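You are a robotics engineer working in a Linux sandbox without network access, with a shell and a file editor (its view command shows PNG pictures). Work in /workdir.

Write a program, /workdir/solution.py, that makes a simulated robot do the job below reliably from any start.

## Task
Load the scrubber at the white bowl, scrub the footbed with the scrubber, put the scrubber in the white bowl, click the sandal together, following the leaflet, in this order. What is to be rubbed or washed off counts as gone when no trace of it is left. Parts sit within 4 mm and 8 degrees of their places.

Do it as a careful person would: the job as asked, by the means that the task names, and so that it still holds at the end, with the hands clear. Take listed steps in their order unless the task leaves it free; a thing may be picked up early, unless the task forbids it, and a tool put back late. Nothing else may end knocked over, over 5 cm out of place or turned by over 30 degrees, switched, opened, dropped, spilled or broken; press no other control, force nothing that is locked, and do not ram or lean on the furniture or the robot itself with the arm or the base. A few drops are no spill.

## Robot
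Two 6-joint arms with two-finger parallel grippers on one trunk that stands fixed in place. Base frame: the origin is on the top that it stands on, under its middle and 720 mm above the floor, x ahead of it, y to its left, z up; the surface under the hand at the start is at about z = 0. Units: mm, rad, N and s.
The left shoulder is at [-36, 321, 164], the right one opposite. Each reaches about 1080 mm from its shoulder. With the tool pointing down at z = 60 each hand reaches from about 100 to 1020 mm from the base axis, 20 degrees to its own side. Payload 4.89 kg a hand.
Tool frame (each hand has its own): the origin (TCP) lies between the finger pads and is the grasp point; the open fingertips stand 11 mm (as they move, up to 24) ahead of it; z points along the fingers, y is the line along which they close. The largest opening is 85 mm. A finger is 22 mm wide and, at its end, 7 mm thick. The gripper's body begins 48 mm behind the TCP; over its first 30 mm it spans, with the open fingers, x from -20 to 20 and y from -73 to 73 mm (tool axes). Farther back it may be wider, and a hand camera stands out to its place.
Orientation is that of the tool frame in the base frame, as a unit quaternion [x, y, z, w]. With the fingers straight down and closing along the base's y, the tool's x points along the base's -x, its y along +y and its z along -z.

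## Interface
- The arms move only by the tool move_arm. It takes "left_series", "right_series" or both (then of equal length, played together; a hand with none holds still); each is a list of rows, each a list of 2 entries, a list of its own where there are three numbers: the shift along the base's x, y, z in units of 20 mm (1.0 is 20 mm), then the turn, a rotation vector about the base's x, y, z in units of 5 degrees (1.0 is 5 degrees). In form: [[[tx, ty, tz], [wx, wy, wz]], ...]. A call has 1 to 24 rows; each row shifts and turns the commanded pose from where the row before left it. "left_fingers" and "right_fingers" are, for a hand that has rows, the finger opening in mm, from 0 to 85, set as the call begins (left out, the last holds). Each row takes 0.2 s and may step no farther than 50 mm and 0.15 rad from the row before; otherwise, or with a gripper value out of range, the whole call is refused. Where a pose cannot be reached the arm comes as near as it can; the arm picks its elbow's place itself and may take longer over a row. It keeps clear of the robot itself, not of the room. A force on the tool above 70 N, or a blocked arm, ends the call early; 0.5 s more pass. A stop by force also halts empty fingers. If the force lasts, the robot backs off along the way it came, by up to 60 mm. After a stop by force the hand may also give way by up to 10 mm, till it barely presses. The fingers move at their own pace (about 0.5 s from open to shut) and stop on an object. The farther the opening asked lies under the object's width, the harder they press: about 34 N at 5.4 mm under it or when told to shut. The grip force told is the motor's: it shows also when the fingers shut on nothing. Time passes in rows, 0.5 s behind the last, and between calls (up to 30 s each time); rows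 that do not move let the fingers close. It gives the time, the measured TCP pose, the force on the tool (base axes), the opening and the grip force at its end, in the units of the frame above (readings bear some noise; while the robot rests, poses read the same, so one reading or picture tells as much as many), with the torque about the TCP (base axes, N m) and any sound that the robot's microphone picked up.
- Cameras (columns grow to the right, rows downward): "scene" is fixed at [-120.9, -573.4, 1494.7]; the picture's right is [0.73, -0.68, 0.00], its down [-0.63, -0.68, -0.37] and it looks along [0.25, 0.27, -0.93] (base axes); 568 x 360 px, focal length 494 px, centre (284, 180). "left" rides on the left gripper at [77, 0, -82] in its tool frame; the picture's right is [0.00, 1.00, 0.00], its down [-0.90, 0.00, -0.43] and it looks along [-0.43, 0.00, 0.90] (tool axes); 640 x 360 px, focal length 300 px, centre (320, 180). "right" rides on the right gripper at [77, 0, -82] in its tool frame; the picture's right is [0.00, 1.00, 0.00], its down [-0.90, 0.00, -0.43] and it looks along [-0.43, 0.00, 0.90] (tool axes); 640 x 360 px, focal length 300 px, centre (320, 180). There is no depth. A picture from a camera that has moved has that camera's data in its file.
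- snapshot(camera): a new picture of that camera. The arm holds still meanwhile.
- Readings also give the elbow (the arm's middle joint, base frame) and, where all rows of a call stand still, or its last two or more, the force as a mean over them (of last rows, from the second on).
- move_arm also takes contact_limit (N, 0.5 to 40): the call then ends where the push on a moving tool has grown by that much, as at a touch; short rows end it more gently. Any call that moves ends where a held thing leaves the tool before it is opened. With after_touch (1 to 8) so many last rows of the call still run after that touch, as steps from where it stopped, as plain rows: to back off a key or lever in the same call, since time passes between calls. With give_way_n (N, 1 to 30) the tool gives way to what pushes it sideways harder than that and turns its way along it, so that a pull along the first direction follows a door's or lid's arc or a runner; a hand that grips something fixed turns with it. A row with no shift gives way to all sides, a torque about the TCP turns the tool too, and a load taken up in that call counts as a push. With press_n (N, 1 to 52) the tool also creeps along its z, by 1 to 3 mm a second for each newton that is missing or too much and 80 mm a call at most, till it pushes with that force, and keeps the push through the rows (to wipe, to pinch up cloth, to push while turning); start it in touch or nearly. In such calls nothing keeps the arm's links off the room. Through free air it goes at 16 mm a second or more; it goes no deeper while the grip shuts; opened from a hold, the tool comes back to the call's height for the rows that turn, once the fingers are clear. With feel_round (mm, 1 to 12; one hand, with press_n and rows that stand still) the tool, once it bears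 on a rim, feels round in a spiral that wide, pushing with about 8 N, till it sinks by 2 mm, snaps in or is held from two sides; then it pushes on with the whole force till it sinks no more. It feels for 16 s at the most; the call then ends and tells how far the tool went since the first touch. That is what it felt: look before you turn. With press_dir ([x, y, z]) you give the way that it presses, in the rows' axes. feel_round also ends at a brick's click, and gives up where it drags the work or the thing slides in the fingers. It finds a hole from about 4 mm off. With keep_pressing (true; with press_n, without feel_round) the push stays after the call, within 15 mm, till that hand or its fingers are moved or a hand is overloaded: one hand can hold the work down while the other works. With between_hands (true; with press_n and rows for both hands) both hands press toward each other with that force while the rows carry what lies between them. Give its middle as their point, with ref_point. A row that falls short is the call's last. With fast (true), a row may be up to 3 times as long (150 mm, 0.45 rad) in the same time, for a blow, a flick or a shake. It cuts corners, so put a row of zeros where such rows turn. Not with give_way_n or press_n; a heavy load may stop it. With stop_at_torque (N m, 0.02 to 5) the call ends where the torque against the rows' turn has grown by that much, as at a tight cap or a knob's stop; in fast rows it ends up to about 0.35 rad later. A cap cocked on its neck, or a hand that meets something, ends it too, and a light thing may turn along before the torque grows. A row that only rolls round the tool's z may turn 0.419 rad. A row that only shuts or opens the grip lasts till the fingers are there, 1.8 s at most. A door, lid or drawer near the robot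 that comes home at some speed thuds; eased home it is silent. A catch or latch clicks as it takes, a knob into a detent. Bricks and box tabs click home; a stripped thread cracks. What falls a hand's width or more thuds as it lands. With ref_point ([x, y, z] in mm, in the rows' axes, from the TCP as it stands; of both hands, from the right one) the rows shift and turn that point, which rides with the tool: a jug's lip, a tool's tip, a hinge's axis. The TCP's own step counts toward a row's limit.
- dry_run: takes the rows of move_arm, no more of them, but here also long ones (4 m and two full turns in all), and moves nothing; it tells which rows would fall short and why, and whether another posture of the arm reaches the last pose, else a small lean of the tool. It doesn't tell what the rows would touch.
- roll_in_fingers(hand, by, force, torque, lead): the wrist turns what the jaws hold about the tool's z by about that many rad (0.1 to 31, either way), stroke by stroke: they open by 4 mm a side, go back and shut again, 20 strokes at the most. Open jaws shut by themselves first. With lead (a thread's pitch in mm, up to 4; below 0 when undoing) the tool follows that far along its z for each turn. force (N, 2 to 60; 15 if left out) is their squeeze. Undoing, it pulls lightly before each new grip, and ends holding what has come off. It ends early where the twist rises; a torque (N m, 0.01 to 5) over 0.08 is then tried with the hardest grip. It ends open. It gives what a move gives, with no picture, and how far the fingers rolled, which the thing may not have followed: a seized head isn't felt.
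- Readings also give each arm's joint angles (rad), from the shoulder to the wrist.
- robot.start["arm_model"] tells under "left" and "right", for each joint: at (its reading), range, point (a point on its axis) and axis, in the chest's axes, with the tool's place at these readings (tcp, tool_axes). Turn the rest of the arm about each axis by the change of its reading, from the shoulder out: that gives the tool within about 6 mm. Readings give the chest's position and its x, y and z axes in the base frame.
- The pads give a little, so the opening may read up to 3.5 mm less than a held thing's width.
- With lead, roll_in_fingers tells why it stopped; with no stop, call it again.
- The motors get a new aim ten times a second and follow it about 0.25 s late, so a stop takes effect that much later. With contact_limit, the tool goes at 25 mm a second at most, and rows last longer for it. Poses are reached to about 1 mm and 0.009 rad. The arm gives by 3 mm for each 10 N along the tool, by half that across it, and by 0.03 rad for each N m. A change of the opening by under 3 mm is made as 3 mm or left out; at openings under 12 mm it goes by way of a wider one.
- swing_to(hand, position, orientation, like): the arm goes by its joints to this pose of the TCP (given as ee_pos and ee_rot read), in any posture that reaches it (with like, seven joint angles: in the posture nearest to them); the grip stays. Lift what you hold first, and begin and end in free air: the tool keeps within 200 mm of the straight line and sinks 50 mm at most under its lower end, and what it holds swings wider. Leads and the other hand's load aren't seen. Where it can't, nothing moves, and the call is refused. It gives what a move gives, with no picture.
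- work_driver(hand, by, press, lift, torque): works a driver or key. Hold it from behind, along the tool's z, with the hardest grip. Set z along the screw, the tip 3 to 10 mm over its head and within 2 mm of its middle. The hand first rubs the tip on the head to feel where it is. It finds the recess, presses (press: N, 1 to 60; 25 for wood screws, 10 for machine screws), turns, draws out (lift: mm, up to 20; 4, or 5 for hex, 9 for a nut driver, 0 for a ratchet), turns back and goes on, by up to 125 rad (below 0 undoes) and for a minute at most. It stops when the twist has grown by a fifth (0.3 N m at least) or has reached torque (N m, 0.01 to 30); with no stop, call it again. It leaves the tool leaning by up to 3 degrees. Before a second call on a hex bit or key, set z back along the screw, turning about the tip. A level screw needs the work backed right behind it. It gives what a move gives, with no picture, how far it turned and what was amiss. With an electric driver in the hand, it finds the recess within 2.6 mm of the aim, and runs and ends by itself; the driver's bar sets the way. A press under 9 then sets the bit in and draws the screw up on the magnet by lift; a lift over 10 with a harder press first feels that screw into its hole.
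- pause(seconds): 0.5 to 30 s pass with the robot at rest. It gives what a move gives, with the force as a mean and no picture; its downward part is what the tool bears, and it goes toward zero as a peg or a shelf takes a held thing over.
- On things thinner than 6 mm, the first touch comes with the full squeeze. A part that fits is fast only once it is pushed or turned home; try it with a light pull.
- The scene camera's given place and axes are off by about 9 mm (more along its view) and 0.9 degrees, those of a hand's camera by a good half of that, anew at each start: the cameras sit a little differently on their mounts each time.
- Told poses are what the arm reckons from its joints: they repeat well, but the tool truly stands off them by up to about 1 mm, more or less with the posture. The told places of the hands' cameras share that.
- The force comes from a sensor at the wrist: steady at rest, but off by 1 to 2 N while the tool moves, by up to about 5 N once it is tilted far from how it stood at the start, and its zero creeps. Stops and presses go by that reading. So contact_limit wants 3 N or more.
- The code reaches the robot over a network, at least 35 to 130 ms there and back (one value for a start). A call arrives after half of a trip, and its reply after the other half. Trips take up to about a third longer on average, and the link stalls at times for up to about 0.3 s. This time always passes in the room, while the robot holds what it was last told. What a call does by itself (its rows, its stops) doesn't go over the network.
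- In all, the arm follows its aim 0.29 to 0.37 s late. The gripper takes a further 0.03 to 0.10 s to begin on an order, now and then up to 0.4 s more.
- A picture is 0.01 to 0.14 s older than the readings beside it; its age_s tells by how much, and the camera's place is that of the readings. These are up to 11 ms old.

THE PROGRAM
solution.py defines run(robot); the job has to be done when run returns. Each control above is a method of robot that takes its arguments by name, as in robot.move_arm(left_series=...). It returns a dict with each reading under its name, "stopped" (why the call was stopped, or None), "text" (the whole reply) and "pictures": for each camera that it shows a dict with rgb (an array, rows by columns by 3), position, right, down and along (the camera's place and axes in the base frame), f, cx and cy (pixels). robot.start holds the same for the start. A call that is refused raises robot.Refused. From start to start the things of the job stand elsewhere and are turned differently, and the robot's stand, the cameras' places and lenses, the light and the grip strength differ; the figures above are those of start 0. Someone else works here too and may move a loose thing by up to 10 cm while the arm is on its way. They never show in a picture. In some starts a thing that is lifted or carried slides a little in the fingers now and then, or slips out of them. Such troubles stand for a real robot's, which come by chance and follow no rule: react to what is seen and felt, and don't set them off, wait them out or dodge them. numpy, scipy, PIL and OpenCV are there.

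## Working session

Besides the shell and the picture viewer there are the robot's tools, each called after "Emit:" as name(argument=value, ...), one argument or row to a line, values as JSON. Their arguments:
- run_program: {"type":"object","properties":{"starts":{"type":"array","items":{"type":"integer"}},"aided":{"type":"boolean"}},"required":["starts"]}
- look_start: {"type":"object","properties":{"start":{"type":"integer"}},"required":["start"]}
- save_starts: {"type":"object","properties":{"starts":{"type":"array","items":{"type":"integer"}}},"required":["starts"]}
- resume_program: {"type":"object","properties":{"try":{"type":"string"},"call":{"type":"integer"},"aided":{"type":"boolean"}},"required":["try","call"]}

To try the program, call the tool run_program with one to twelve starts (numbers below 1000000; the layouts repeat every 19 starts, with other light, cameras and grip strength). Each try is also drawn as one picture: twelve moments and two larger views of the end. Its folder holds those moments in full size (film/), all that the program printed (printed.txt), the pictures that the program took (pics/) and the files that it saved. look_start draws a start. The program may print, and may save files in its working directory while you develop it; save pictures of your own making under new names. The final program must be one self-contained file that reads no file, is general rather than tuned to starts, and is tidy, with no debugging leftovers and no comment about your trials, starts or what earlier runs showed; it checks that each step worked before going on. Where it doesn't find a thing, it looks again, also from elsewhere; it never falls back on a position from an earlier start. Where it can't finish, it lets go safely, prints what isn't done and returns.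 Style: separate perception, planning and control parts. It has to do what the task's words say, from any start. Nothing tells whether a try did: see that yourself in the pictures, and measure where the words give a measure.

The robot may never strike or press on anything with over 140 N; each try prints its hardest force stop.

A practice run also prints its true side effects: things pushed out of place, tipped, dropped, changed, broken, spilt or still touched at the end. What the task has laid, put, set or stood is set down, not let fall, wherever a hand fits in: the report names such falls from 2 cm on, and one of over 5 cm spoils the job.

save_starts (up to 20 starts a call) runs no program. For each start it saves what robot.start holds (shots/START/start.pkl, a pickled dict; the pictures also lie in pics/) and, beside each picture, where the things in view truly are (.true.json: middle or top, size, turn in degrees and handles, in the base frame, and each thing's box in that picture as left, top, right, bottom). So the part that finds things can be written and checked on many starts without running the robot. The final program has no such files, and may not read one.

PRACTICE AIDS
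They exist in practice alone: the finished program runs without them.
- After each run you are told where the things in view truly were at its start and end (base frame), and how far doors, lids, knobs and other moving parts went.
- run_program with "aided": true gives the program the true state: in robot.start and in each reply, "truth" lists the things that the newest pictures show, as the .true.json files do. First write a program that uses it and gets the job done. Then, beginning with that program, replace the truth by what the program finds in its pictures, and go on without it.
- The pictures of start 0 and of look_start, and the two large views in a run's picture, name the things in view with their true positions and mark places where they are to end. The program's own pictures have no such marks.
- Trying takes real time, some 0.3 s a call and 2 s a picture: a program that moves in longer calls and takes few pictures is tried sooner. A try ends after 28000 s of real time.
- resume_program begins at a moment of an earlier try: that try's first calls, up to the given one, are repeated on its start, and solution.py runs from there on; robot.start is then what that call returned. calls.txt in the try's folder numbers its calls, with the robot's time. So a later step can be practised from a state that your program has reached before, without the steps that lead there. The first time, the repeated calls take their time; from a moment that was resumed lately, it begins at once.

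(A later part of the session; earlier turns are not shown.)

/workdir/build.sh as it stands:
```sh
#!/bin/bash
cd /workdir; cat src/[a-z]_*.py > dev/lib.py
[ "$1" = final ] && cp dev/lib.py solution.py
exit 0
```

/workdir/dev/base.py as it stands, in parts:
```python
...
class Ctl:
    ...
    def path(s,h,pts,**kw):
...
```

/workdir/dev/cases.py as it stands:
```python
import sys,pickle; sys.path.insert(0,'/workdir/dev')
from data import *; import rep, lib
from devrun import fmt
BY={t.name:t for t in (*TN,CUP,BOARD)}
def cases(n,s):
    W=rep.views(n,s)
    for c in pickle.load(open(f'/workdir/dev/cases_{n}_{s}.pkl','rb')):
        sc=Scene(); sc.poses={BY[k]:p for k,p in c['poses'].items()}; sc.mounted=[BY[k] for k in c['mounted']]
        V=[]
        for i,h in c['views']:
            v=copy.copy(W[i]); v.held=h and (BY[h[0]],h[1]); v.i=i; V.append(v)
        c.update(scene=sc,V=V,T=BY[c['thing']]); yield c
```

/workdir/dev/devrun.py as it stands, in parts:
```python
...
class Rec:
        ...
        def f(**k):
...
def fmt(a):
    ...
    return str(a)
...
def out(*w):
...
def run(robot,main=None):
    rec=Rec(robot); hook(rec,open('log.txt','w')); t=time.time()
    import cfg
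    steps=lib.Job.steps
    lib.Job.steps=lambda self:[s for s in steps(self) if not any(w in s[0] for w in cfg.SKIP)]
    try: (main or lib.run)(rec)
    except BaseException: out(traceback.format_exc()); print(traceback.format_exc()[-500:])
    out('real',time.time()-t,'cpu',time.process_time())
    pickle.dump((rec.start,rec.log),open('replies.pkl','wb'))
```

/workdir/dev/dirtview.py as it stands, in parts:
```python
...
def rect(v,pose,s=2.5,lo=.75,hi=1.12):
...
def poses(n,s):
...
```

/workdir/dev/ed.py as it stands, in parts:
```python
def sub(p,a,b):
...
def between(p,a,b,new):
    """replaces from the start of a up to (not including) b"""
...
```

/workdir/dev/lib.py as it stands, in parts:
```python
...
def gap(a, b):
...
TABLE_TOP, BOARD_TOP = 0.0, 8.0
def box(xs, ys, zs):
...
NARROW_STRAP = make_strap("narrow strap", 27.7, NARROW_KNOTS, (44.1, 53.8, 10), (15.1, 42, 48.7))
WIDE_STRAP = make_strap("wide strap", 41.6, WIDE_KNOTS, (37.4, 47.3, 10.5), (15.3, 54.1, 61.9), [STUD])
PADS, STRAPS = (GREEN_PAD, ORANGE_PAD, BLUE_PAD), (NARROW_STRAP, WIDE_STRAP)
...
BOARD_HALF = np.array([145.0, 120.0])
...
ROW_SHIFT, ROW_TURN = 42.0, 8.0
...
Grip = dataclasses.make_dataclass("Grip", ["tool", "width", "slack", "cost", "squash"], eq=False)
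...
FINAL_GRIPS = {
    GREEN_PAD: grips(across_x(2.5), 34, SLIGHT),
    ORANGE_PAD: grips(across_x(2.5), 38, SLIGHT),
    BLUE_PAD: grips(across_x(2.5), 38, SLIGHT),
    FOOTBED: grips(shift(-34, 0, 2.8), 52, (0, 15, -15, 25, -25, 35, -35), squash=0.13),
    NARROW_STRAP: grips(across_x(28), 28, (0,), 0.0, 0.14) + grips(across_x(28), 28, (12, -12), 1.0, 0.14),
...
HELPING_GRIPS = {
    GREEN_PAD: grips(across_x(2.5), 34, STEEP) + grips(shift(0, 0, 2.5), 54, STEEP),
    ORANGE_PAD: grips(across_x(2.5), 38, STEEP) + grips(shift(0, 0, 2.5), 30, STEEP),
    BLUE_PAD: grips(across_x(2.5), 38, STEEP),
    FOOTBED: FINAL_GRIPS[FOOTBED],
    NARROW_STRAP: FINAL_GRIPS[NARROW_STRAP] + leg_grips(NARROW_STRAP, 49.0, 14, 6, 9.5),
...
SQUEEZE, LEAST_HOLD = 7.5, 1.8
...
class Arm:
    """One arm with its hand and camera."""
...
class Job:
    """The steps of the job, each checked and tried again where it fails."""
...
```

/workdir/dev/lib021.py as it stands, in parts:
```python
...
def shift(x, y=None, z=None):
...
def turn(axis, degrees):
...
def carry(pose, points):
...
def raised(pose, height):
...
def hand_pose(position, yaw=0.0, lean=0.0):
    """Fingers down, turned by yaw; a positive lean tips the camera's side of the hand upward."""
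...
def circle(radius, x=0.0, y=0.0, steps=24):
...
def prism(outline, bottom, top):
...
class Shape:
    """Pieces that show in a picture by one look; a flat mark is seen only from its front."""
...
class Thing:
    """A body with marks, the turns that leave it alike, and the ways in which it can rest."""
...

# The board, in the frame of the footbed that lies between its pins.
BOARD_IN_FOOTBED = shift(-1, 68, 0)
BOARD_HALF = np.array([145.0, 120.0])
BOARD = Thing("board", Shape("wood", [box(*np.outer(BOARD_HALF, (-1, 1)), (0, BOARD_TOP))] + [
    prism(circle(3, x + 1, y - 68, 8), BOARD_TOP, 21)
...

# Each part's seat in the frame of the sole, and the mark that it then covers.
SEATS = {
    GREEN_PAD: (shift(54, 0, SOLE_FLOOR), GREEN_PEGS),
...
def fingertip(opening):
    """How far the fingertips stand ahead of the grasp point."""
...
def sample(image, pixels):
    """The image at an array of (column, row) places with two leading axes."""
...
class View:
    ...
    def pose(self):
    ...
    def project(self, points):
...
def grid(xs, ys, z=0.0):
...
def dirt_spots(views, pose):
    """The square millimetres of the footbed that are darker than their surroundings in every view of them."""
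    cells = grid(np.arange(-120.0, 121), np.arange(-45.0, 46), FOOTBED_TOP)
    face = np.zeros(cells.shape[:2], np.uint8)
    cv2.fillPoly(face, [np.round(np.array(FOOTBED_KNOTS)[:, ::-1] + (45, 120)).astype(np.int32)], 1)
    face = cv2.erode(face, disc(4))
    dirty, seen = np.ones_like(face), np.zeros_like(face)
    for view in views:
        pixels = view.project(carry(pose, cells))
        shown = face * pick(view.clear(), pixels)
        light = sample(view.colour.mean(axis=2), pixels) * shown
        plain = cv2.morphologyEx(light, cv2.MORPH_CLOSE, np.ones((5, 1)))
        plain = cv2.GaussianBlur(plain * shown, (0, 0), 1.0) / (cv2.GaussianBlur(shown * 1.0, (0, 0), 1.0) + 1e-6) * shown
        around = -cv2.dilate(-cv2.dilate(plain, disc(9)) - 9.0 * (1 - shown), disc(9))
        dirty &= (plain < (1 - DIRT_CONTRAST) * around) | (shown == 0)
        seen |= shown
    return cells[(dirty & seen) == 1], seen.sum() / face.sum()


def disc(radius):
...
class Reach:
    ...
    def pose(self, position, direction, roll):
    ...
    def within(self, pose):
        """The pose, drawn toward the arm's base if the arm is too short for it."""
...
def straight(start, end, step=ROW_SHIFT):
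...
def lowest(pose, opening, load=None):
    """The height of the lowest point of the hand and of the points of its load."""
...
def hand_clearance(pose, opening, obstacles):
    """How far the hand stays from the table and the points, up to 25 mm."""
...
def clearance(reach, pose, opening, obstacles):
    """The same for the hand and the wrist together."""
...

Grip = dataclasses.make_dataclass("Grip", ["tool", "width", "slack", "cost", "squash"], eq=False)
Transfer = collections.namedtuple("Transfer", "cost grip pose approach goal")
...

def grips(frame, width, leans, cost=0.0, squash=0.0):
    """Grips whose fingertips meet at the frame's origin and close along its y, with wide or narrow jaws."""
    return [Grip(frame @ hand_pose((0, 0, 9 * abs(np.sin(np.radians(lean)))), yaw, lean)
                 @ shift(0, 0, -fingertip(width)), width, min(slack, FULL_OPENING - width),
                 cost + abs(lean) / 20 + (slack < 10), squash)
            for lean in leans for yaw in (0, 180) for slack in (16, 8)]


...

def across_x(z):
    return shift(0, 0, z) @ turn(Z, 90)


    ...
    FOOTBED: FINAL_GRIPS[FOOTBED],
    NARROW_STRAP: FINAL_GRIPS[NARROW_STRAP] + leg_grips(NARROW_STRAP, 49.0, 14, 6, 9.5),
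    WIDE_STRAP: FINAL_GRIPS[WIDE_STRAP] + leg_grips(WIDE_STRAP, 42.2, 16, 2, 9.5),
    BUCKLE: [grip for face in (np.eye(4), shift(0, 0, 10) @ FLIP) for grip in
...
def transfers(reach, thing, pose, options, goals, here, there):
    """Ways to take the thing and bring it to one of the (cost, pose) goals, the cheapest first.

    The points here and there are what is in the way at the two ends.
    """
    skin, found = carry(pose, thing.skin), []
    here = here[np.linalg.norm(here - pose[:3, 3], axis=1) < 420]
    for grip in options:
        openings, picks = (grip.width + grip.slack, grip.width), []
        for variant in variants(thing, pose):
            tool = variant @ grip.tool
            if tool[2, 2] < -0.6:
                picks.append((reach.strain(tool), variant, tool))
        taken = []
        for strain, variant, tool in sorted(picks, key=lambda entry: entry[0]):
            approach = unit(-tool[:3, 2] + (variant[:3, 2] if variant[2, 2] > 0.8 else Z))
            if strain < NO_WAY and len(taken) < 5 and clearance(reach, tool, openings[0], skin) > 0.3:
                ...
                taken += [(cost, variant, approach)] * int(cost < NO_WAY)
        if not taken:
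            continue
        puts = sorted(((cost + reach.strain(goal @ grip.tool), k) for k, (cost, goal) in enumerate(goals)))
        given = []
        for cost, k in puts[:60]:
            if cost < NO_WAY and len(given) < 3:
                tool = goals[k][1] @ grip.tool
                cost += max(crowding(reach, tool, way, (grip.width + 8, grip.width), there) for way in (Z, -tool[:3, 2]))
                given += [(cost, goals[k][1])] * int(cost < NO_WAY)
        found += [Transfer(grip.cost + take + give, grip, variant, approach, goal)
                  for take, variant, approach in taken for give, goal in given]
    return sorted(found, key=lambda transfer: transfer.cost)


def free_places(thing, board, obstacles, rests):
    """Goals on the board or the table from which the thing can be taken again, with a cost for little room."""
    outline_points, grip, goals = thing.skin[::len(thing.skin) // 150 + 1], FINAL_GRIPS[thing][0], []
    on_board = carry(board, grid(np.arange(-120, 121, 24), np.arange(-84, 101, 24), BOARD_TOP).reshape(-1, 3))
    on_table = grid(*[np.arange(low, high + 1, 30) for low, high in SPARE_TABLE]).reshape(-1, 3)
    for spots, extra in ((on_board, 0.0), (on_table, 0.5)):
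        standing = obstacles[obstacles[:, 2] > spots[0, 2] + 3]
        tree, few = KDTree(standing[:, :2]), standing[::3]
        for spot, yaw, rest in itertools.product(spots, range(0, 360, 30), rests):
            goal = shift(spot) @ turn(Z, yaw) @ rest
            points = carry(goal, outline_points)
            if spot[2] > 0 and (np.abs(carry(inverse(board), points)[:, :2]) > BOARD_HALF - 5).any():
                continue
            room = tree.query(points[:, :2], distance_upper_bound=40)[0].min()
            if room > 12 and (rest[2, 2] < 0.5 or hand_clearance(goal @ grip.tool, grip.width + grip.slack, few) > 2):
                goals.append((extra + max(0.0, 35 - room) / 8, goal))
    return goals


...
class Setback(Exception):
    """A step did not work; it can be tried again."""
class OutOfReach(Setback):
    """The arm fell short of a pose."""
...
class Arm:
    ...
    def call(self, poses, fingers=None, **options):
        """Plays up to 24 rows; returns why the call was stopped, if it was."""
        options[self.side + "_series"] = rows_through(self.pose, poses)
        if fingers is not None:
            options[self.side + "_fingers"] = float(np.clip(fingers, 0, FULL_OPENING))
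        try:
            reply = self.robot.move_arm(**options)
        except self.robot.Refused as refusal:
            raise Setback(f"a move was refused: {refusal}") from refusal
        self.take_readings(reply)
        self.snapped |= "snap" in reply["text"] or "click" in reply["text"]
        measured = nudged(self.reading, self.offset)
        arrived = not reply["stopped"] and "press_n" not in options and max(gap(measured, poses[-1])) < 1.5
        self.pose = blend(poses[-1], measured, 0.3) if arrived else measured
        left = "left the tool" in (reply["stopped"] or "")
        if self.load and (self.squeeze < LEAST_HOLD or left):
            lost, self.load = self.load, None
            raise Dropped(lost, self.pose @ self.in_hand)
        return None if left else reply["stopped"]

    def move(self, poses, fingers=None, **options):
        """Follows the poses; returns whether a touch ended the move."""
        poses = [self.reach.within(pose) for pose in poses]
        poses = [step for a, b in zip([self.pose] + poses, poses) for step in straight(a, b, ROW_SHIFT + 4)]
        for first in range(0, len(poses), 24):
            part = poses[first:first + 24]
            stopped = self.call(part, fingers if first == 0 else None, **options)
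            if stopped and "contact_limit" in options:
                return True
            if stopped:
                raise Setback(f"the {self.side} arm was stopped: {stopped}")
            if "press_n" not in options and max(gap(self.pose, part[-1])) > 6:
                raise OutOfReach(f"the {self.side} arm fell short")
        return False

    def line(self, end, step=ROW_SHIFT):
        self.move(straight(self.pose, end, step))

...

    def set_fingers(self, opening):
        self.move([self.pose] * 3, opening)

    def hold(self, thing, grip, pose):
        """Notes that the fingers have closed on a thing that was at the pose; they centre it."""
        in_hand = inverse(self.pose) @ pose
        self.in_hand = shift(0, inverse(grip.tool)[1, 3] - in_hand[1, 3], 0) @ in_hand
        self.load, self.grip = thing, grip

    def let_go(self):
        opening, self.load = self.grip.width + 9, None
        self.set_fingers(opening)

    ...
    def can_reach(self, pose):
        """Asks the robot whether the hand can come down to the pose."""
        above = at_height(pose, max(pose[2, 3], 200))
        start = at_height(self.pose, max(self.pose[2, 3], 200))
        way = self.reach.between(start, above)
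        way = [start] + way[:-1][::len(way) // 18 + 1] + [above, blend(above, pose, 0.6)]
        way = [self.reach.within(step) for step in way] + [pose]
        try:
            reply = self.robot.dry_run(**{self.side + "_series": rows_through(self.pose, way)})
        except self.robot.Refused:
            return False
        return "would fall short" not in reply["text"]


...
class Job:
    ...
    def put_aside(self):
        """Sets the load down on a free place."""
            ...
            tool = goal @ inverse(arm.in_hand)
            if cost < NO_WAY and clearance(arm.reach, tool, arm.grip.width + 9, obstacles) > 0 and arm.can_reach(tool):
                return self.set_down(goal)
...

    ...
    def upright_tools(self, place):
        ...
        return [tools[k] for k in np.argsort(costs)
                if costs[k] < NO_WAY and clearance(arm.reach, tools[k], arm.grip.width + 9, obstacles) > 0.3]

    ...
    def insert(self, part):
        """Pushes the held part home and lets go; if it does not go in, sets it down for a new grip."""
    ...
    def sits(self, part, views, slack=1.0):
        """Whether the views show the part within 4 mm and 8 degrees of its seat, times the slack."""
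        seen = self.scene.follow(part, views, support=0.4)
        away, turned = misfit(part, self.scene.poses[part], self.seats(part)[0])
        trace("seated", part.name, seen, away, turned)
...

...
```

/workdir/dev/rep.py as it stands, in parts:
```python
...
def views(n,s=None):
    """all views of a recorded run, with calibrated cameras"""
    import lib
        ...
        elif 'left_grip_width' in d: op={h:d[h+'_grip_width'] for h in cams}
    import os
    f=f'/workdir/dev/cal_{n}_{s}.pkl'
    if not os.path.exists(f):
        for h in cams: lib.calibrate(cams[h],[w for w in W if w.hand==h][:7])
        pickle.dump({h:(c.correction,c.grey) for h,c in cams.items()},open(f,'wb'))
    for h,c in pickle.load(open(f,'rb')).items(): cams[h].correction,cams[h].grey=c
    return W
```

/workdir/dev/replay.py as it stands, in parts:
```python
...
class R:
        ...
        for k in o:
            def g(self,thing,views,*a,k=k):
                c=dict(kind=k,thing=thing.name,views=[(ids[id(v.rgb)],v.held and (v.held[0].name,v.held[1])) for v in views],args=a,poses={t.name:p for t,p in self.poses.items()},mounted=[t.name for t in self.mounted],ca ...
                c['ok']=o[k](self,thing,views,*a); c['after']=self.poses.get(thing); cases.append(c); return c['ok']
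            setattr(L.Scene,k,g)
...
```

View /workdir/v/a.png

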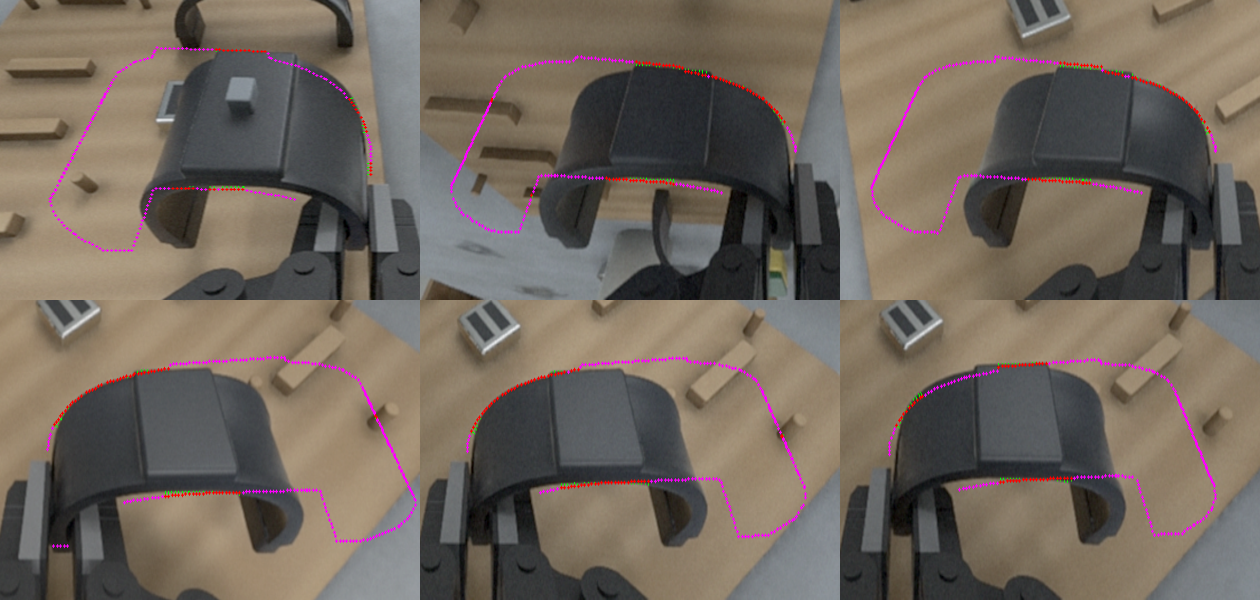

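```bash
cd /workdir && cat > /tmp/t4.py <<'EOF'
import sys,re; sys.path.insert(0,'/workdir/dev')
from cases import *
ims=[]
for n,s in ((20,101),(21,111),(21,109),(21,108)):
    W=rep.views(n,s); L=open(f'runs/{n:03d}_start{s}/log.txt').read()
    m=re.search(r'find footbed True \[sup \S+ n\d+ \((\S+) (\S+) (\S+) \| (\S+) (\S+) (\S+)\)',L); f=[float(x) for x in m.groups()]
    B=shift(f[0],f[1],0)@turn(Z,f[5])@BOARD_IN_FOOTBED
    k=[int(x) for x in re.findall(r'\d+/(\d+)\s+find (?:buckle|wide strap)',L)][-1]
    sc=2.0; cells=grid(np.arange(-150,150,1/sc),np.arange(-125,125,1/sc),14.); v=W[k]
    im=sample(v.rgb,v.project(carry(B,cells))).transpose(1,0,2)[::-1,:,::-1].copy()
    for x in range(-150,150,50): cv2.line(im,(int((x+150)*sc),0),(int((x+150)*sc),500),(255,255,0),1)
    for y in range(-100,125,50): cv2.line(im,(0,int((125-y)*sc)),(600,int((125-y)*sc)),(255,255,0),1)
    ims.append(im); print(s,k,fmt(B),fmt(v.pose))
cv2.imwrite('v/a.png',np.vstack([np.hstack(ims[:2]),np.hstack(ims[2:])]))
EOF
python3 /tmp/t4.py
```

```text
101 80 (334.3 -354.5 0.0 | 0.0 0.0 -90.1) (342.2 -408.5 332.1 | 179.9 0.4 93.5)
111 72 (333.5 -346.4 0.0 | 0.0 0.0 -86.0) (345.1 -363.8 329.5 | -179.5 -0.3 100.7)
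109 61 (323.9 -327.3 0.0 | 0.0 0.0 -90.4) (372.9 -207.5 326.2 | 179.8 -0.3 124.4)
108 67 (359.0 -453.8 0.0 | 0.0 0.0 -89.1) (378.5 -477.0 325.8 | -179.9 0.6 80.4)
```

View /workdir/v/a.png

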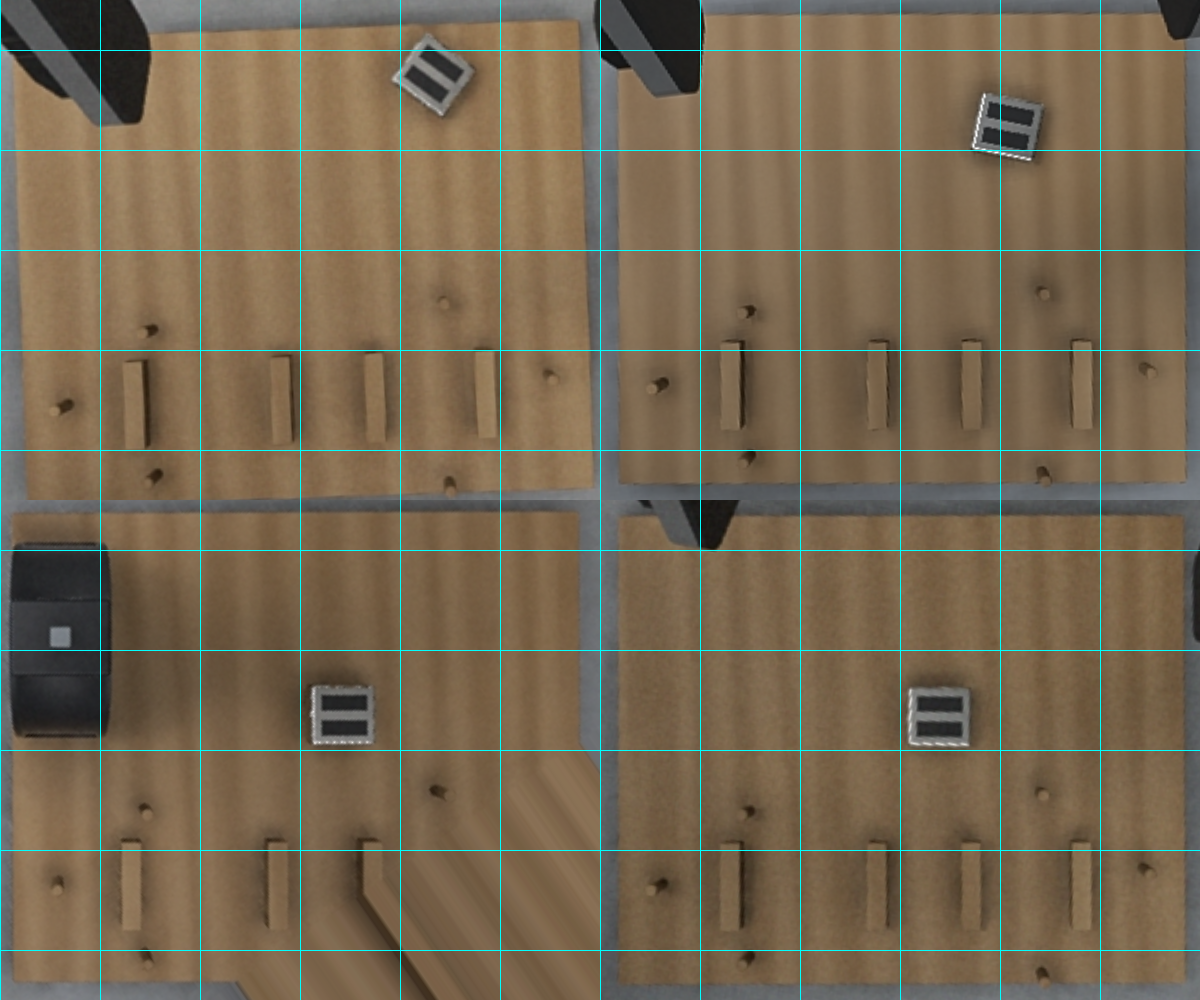

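```bash
cd /workdir && (python3 dev/replay.py 21 113 118 114 110 109 111 > /tmp/r1 & python3 dev/replay.py 21 107 108 112 115 116 117; wait); cat /tmp/r1; cat > /tmp/t5.py <<'EOF'
import sys,re; sys.path.insert(0,'/workdir/dev')
from dirtview import *
rows=[]
for s,j in ((113,0),(113,2),(118,0),(118,1)):
    W=rep.views(21,s); k,p=poses(21,s)[j]; spots,seen=dirt_spots(W[k-1:k+1],p); ims=[rect(W[i],p) for i in (k-1,k)]
    for x,y,_ in spots: cv2.circle(ims[1],(int((x+122)*2.5),int((y+47)*2.5)),0,(0,0,255),-1)
    rows.append(np.hstack(ims))
cv2.imwrite('/workdir/v/dirt.png',np.vstack(rows))
EOF
python3 /tmp/t5.py; tail -12 runs/021_start114/log.txt | cut -c1-140; python3 dev/rep.py 21:113 126 132 | cut -c1-200
```

```text
diverged 172 move_arm
107 22 172 371
diverged 157 move_arm
108 22 157 376
diverged 172 move_arm
112 22 172 368
diverged 199 move_arm
115 24 199 564
diverged 171 move_arm
116 22 171 407
diverged 175 move_arm
117 22 175 390
diverged 301 move_arm
113 33 301 497
diverged 272 move_arm
118 30 272 480
diverged 172 move_arm
114 22 172 451
diverged 173 move_arm
110 22 173 467
diverged 170 move_arm
109 22 170 390
diverged 174 move_arm
111 22 174 423
449/85  follow sole True [sup 0.68 n1410 (229.4 -40.7 0.5 | 0.0 -0.0 117.9)] moved 0.8 0.2
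449/85  follow footbed True [sup 0.97 n402 (229.5 -40.2 22.5 | -0.0 -0.0 117.6)] moved 0.9 0.1
449/85  seated footbed True 0.5 0.3
449/85  follow narrow strap True [sup 0.51 n410 (203.5 8.7 21.5 | -0.0 -0.0 117.5)] moved 0.7 0.0
449/85  seated narrow strap True 1.1 0.4
449/85  follow wide strap False [sup 0.40 n373 (230.7 -44.7 22.9 | -0.0 -0.0 117.7)] moved 2.1 0.1
449/85  seated wide strap False 2.9 0.1
449/85  follow buckle True [sup 0.92 n351 (231.5 -44.5 85.4 | -0.0 0.0 117.8)] moved 2.0 0.1
449/85  seated buckle True 1.0 0.1
449/85  PRINT Done: look the sandal over
451/85  PRINT Not done: seat the wide strap
451/85  real 1518.3 cpu 81.4
126 dry_run every row is in reach
127 move_arm 7 {} [324.7, 270.7, 161.2] F [0.5, -0.2, 0.2] w 24.8 26.2 None
128 move_arm 1 {} [324.9, 270.6, 161.3] F [0.4, -0.4, 0.4] w 24.8 27.0 None
129 snapshot
130 move_arm 1 {} [359.1, 282.0, 146.9] F [0.8, -0.1, 0.0] w 24.8 27.2 None
131 move_arm 16 {'contact_limit': 3.0} [359.3, 281.7, 75.7] F [0.8, 0.1, 0.3] w 24.8 26.8 None
132 move_arm 4 {} [359.0, 281.8, 124.9] F [1.1, 0.3, -1.2] w 24.8 26.5 None
```

View /workdir/v/dirt.png

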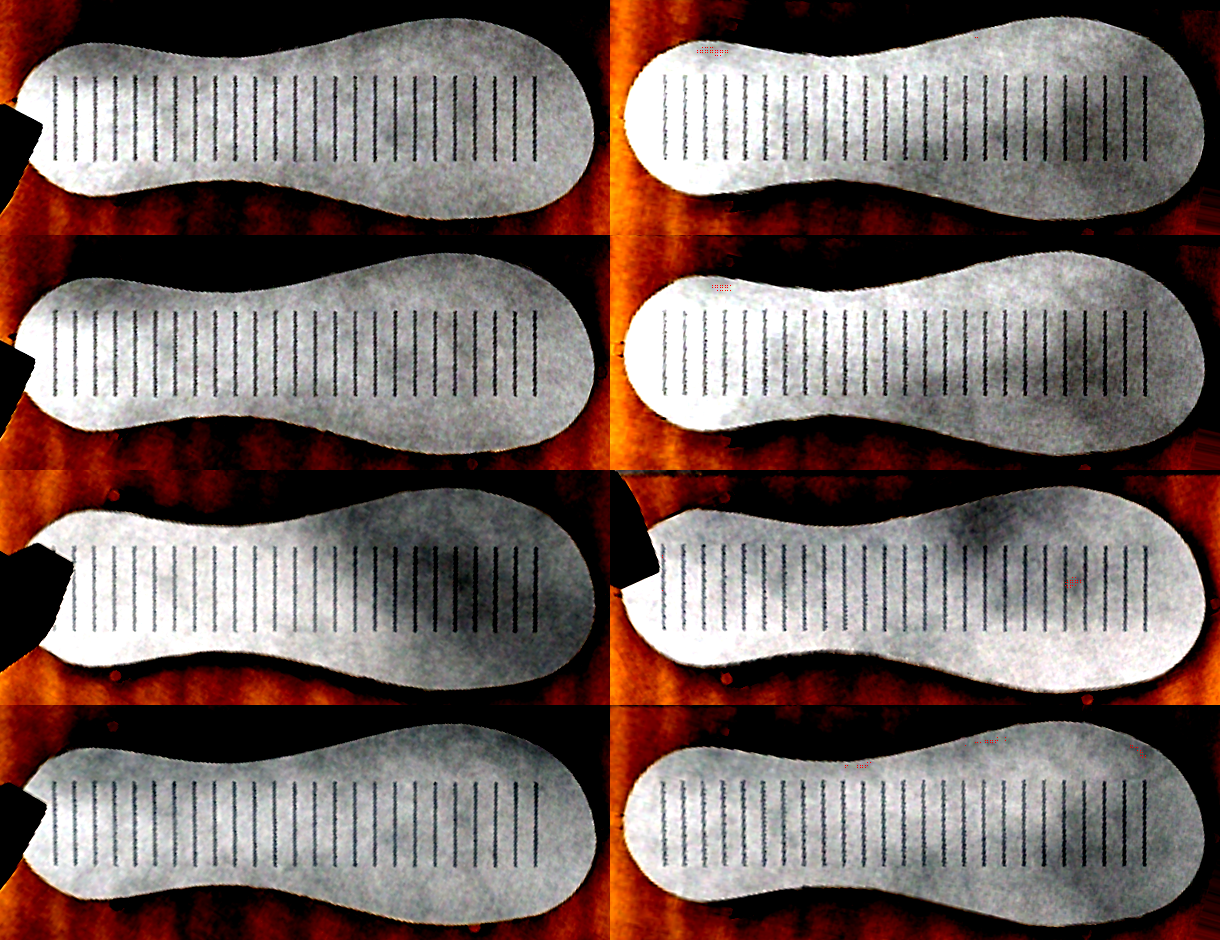

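```bash
cd /workdir && cat > /tmp/e3.py <<'EOF'
import sys; sys.path.insert(0,'dev')
from ed import *
sub('dev/replay.py',"def g(self,thing,views,*a,k=k):\n","def g(self,thing,views,*a,k=k,**kw):\n")
sub('dev/replay.py',"o[k](self,thing,views,*a)","o[k](self,thing,views,*a,**kw)")
between('M','BOARD = Thing(','\n# Each part','''BOARD_PINS = [prism(circle(3, x, y, 8), BOARD_TOP, 21)
              for x, y in ((-75, -31), (-75, -104), (70, -22), (70, -113), (123, -60), (-120, -66))]
BOARD_RAILS = [box((x - 5, x + 5), (-90, -45), (BOARD_TOP, 15)) for x in (-84, -12, 35, 90)]
BOARD = Thing("board", Shape("wood", [box(*np.outer(BOARD_HALF, (-1, 1)), (0, BOARD_TOP)), *BOARD_PINS, *BOARD_RAILS]))
''')
sub('M','# The board, in the frame of the footbed that lies between its pins.','# The board; its place is given in the frame of the footbed, which lies on its rails between its pins.')
sub('P','face = cv2.erode(face, disc(4))','face = cv2.erode(face, disc(6))')
sub('J','support=0.4)\n        away','support=0.3)\n        away')
# grips
sub('L','["tool", "width", "slack", "cost", "squash"]','["tool", "width", "opening", "release", "cost", "squash"]')
between('L','def grips(frame','def across_x','''def grips(frame, width, leans, cost=0.0, squash=0.0, play=9.0):
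    """Grips whose fingertips meet at the frame's origin and close along its y.

    The jaws come with much or little room to spare, and open by the play to let go.
    """
    return [Grip(frame @ hand_pose((0, 0, 9 * abs(np.sin(np.radians(lean)))), yaw, lean) @ shift(0, 0, -fingertip(width)),
                 width, width + spare, width + play, cost + abs(lean) / 20 + (spare < 10), squash)
            for lean in leans for yaw in (0, 180) for spare in (16, 8)]


def leg_grips(strap, y, z, slope, depths):
    """Grips on a leg of a lying strap that can also stand it on its feet."""
    found = []
    for spin, side, depth, lean in itertools.product(strap.alike, (1, -1), depths, (58, 48)):
        frame = spin @ shift(side * (strap.width / 2 - depth), y, z) @ turn(X, slope) @ turn(Y, side * lean)
        found += grips(frame, 9.5, (0,), (depth != depths[0]) + (lean < 58), 0.3, 22.0)
    return found


''')
sub('L','leg_grips(NARROW_STRAP, 49.0, 14, 6, 9.5)','leg_grips(NARROW_STRAP, 49.3, 12.3, 8, (10,))')
sub('L','leg_grips(WIDE_STRAP, 42.2, 16, 2, 9.5)','leg_grips(WIDE_STRAP, 42.2, 15, 2, (14, 10))')
sub('L','openings, picks = (grip.width + grip.slack, grip.width), []','openings, picks = (grip.opening, grip.width), []')
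sub('L','(grip.width + 8, grip.width), there)','(grip.release, grip.width), there)')
sub('L','grip.width + grip.slack, few)','grip.opening, few)')
sub('J','@ grip.tool, grip.width + grip.slack','@ grip.tool, grip.opening')
sub('J','clearance(arm.reach, tool, arm.grip.width + 9, obstacles)','clearance(arm.reach, tool, arm.grip.release, obstacles)')
sub('J','clearance(arm.reach, tools[k], arm.grip.width + 9, obstacles)','clearance(arm.reach, tools[k], arm.grip.release, obstacles)')
sub('C','''        opening, self.load = self.grip.width + 9, None
        self.set_fingers(opening)''','''        self.load = None
        self.set_fingers(self.grip.release)''')
# control
sub('C','''        left = "left the tool" in (reply["stopped"] or "")
        if self.load and (self.squeeze < LEAST_HOLD or left):
''','''        if self.load and self.squeeze < LEAST_HOLD:
''')
sub('C','return None if left else reply["stopped"]','return reply["stopped"]')
between('C','    def move(self, poses','    def line(','''    def move(self, poses, fingers=None, resumes=8, **options):
        """Follows the poses; returns whether a touch ended the move.

        A stop for a lost load is a false alarm while the fingers still press, and the move then goes on.
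        """
        poses = [self.reach.within(pose) for pose in poses]
        poses = [step for a, b in zip([self.pose] + poses, poses) for step in straight(a, b, ROW_SHIFT + 4)]
        for first in range(0, len(poses), 24):
            part = poses[first:first + 24]
            stopped = self.call(part, fingers if first == 0 else None, **options)
            alarm = stopped and "left the tool" in stopped
            if alarm and resumes:
                nearest = np.argmin([max(gap(self.pose, pose)) for pose in part])
                return self.move(poses[first + nearest:], None, resumes - 1, **options)
            if stopped and not alarm and "contact_limit" in options:
                return True
            if stopped:
                raise Setback(f"the {self.side} arm was stopped: {stopped}")
            if "press_n" not in options and max(gap(self.pose, part[-1])) > 6:
                raise OutOfReach(f"the {self.side} arm fell short")
        return False

''')
between('C','    def set_fingers(','    def hold(','''    def set_fingers(self, opening):
        """Moves the fingers and waits till they are there or press on something."""
        self.move([self.pose] * 4, opening)
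        for _ in range(2):
            if self.opening < opening - 1.5 or (self.opening > opening + 1.5 and self.squeeze < LEAST_HOLD):
                self.move([self.pose] * 3)

''')
sub('C','''way = [self.reach.within(step) for step in way] + [pose]''','''way = [self.reach.within(step) for step in way] + [pose, self.reach.within(raised(pose, -10))]''')
sub('C','''can come down to the pose."""''','''can come down to the pose, and a little farther."""''')
EOF
python3 /tmp/e3.py && ./build.sh && grep -n "slack" src/*.py; (python3 dev/replay.py 21 113 118 114 110 109 111 > /tmp/r1 & python3 dev/replay.py 21 107 108 112 115 116 117; wait); cat /tmp/r1; cat > /tmp/t6.py <<'EOF'
import sys,re; sys.path.insert(0,'/workdir/dev')
from dirtview import *; import lib
for n,S in ((20,(101,103,104,105,106)),(21,range(107,119))):
  for s in S:
    W=rep.views(n,s); o=[]
    for k,p in poses(n,s):
        r=[]
        for c in (.045,.055,.06):
            lib.DIRT_CONTRAST=c; r.append(len(dirt_spots(W[k-1:k+1],p)[0]))
        o.append(r)
    print(s,o)
EOF
python3 /tmp/t6.py
```

```text
src/f_job.py:468:    def sits(self, part, views, slack=1.0):
src/f_job.py:469:        """Whether the views show the part within 4 mm and 8 degrees of its seat, times the slack."""
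src/f_job.py:473:        return seen and away < 4 * slack and turned < 8 * slack
Still running in the background as job /tmp/bash_jobs.1000/df8a7ca6c0cc (pid 4920).
```

```bash
cat /tmp/bash_jobs.1000/df8a7ca6c0cc/stdout | tail -32 | tr '\n' ';'; cd /workdir; cat > /tmp/t7.py <<'EOF'
import sys; sys.path.insert(0,'/workdir/dev')
from data import *
for T in STRAPS:
    for g in HELPING_GRIPS[T][len(FINAL_GRIPS[T]):][:16:1]:
        if g.opening>20: print(T.name,g.cost,'yaw',round(g.tool[2,0],2),[round(hand_clearance(raised(g.tool,100),o,carry(shift(0,0,100),T.skin)),1) for o in (g.opening,g.release)],'low',round(lowest(g.tool,g.release),1))
EOF
python3 /tmp/t7.py
```

```text
src/f_job.py:469:        """Whether the views show the part within 4 mm and 8 degrees of its seat, times the slack.""";src/f_job.py:473:        return seen and away < 4 * slack and turned < 8 * slack;107 58 371 371;108 60 376 376;112 58 368 368;diverged 564 move_arm;115 62 564 564;116 61 407 407;117 59 390 390;113 69 497 497;118 68 480 480;114 64 451 451;110 64 467 467;109 60 390 390;111 62 423 423;101 [[3, 0, 0]];103 [[0, 0, 0]];104 [[7, 0, 0]];105 [[20, 0, 0]];106 [[3, 0, 0]];107 [[2, 0, 0]];108 [[56, 0, 0]];109 [[0, 0, 0]];110 [[0, 0, 0]];111 [[0, 0, 0]];112 [[2, 0, 0]];113 [[107, 39, 33], [25, 13, 8], [75, 44, 41], [83, 36, 17], [78, 39, 31]];114 [[1, 0, 0]];115 [[20, 0, 0]];116 [[10, 0, 0]];117 [[4, 0, 0]];118 [[57, 26, 12], [139, 29, 4], [116, 38, 10], [13, 2, 0]];narrow strap 0.0 yaw 0.84 [np.float64(3.7), np.float64(6.3)] low 0.3
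narrow strap 0.0 yaw -0.84 [np.float64(3.7), np.float64(6.3)] low -23.3
narrow strap 1.0 yaw 0.74 [np.float64(2.6), np.float64(2.6)] low 1.6
narrow strap 1.0 yaw -0.74 [np.float64(2.6), np.float64(2.6)] low 1.6
narrow strap 0.0 yaw -0.84 [np.float64(4.0), np.float64(6.8)] low -23.3
narrow strap 0.0 yaw 0.84 [np.float64(4.0), np.float64(6.8)] low 0.3
narrow strap 1.0 yaw -0.74 [np.float64(2.6), np.float64(2.6)] low 1.6
narrow strap 1.0 yaw 0.74 [np.float64(2.6), np.float64(2.6)] low 1.6
wide strap 0.0 yaw 0.85 [np.float64(4.7), np.float64(5.5)] low 5.3
wide strap 0.0 yaw -0.85 [np.float64(4.7), np.float64(5.5)] low -18.5
wide strap 1.0 yaw 0.74 [np.float64(0.1), np.float64(0.2)] low 6.6
wide strap 1.0 yaw -0.74 [np.float64(0.1), np.float64(0.2)] low 6.6
wide strap 1.0 yaw 0.85 [np.float64(5.5), np.float64(7.7)] low 5.3
wide strap 1.0 yaw -0.85 [np.float64(5.5), np.float64(7.7)] low -18.5
wide strap 2.0 yaw 0.74 [np.float64(2.8), np.float64(3.0)] low 6.6
wide strap 2.0 yaw -0.74 [np.float64(2.8), np.float64(3.0)] low 6.6
```

```bash
cd /workdir && cat > /tmp/e4.py <<'EOF'
import sys; sys.path.insert(0,'dev')
from ed import *
sub('L','depths, (58, 48))','depths, (56.5, 48))')
sub('L','(lean < 58)','(lean < 50)')
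sub('P','face = cv2.erode(face, disc(6))','face = cv2.erode(face, disc(4))')
sub('P','''        around = -cv2.dilate(-cv2.dilate(plain, disc(9)) - 9.0 * (1 - shown), disc(9))
''','''        around = cv2.erode(np.where(cv2.dilate(shown, disc(5)), cv2.dilate(plain, disc(9)), np.inf), disc(9))
''')
EOF
python3 /tmp/e4.py; ./build.sh; python3 /tmp/t7.py | head -4; cat > /tmp/t6.py <<'EOF'
import sys,re; sys.path.insert(0,'/workdir/dev')
from dirtview import *; import lib
for n,S in ((20,(102,105)),(21,(108,113,115,118))):
  for s in S:
    W=rep.views(n,s); o=[]
    for k,p in poses(n,s):
        r=[]
        for c in (.045,.055,.06):
            lib.DIRT_CONTRAST=c; r.append(len(dirt_spots(W[k-1+(s==102):k+1],p)[0]))
        o.append(r)
    print(s,o,'before',len(dirt_spots(W[:2],poses(n,s)[0][1])[0]))
EOF
python3 /tmp/t6.py
```

```text
narrow strap 0.0 yaw 0.83 [np.float64(3.3), np.float64(6.2)] low 0.5
narrow strap 0.0 yaw -0.83 [np.float64(3.3), np.float64(6.2)] low -19.6
narrow strap 1.0 yaw 0.74 [np.float64(2.6), np.float64(2.6)] low 1.6
narrow strap 1.0 yaw -0.74 [np.float64(2.6), np.float64(2.6)] low 1.6
102 [[62, 5, 0], [102, 48, 30], [132, 56, 27], [149, 68, 53]] before 4917
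105 [[20, 0, 0]] before 4728
108 [[56, 0, 0]] before 4195
113 [[5, 0, 0], [0, 0, 0], [0, 0, 0], [3, 0, 0], [4, 0, 0]] before 4942
115 [[19, 0, 0]] before 4349
118 [[49, 23, 9], [1, 0, 0], [0, 0, 0], [2, 0, 0]] before 4671
```

```bash
cd /workdir && cat > /tmp/e5.py <<'EOF'
import sys; sys.path.insert(0,'dev')
from ed import *
sub('L','49.3, 12.3, 8, (10,))','49.3, 13, 7, (10,))')
sub('L','0.3, 22.0)','0.3, 18.0)')
sub('dev/devrun.py',"    steps=lib.Job.steps\n","""    import os
    faults=[]
    for i,(skip,fl) in enumerate(getattr(cfg,'QUEUE',[])):
        try: os.mkdir(f'/workdir/dev/queue/{i}')
        except FileExistsError: continue
        cfg.SKIP=skip; faults=list(fl); print('FAULTS',fl); out('FAULTS',skip,fl); break
    call=lib.Arm.call; count={}
    def faulty(self,poses,fingers=None,**o):
        T=self.load
        if T and not o:
            far=lib.gap(self.pose,poses[-1])[0]>100
            for f in faults:
                if f[0]!=T.name: continue
                if f[1]=='lift' and len(poses)==1 or f[1] in('mid','end') and far:
                    count[f]=count.get(f,0)+1
                    if count[f]<f[2]: continue
                    faults.remove(f); out('INJECT',f)
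                    if far: call(self,poses[:len(poses)//2+1] if f[1]=='mid' else poses)
                    self.load=None; call(self,[self.pose]*4,self.grip.width+14); self.load=T
                    return call(self,[self.pose]*4,self.grip.width-7.5)
        return call(self,poses,fingers,**o)
    lib.Arm.call=faulty
    steps=lib.Job.steps
""")
EOF
python3 /tmp/e5.py; ./build.sh; python3 /tmp/t7.py | head -1; cat > dev/cfg.py <<'EOF'
SKIP=[]
MAXSB=8
A=['scrub']; S=['pad','put the footbed','strap','buckle','over']
QUEUE=[(S,[('scrubber','lift',1)]),
(S,[('scrubber','mid',2)]),
(S,[('scrubber','end',1)]),
(S,[('scrubber','end',2)]),
(A,[('green pad','lift',1),('footbed','lift',1),('narrow strap','lift',1),('buckle','lift',1)]),
(A,[('blue pad','mid',1),('footbed','mid',1),('wide strap','lift',1)]),
(A,[('orange pad','end',1),('narrow strap','mid',1),('buckle','mid',1)]),
(A,[('wide strap','mid',1),('buckle','end',1)]),
(A,[('footbed','end',1),('narrow strap','end',1)]),
]
EOF
rm -rf dev/queue; mkdir dev/queue; cp dev/lib.py dev/lib022.py
```

```text
narrow strap 0.0 yaw 0.83 [np.float64(2.8), np.float64(3.8)] low 1.6
```

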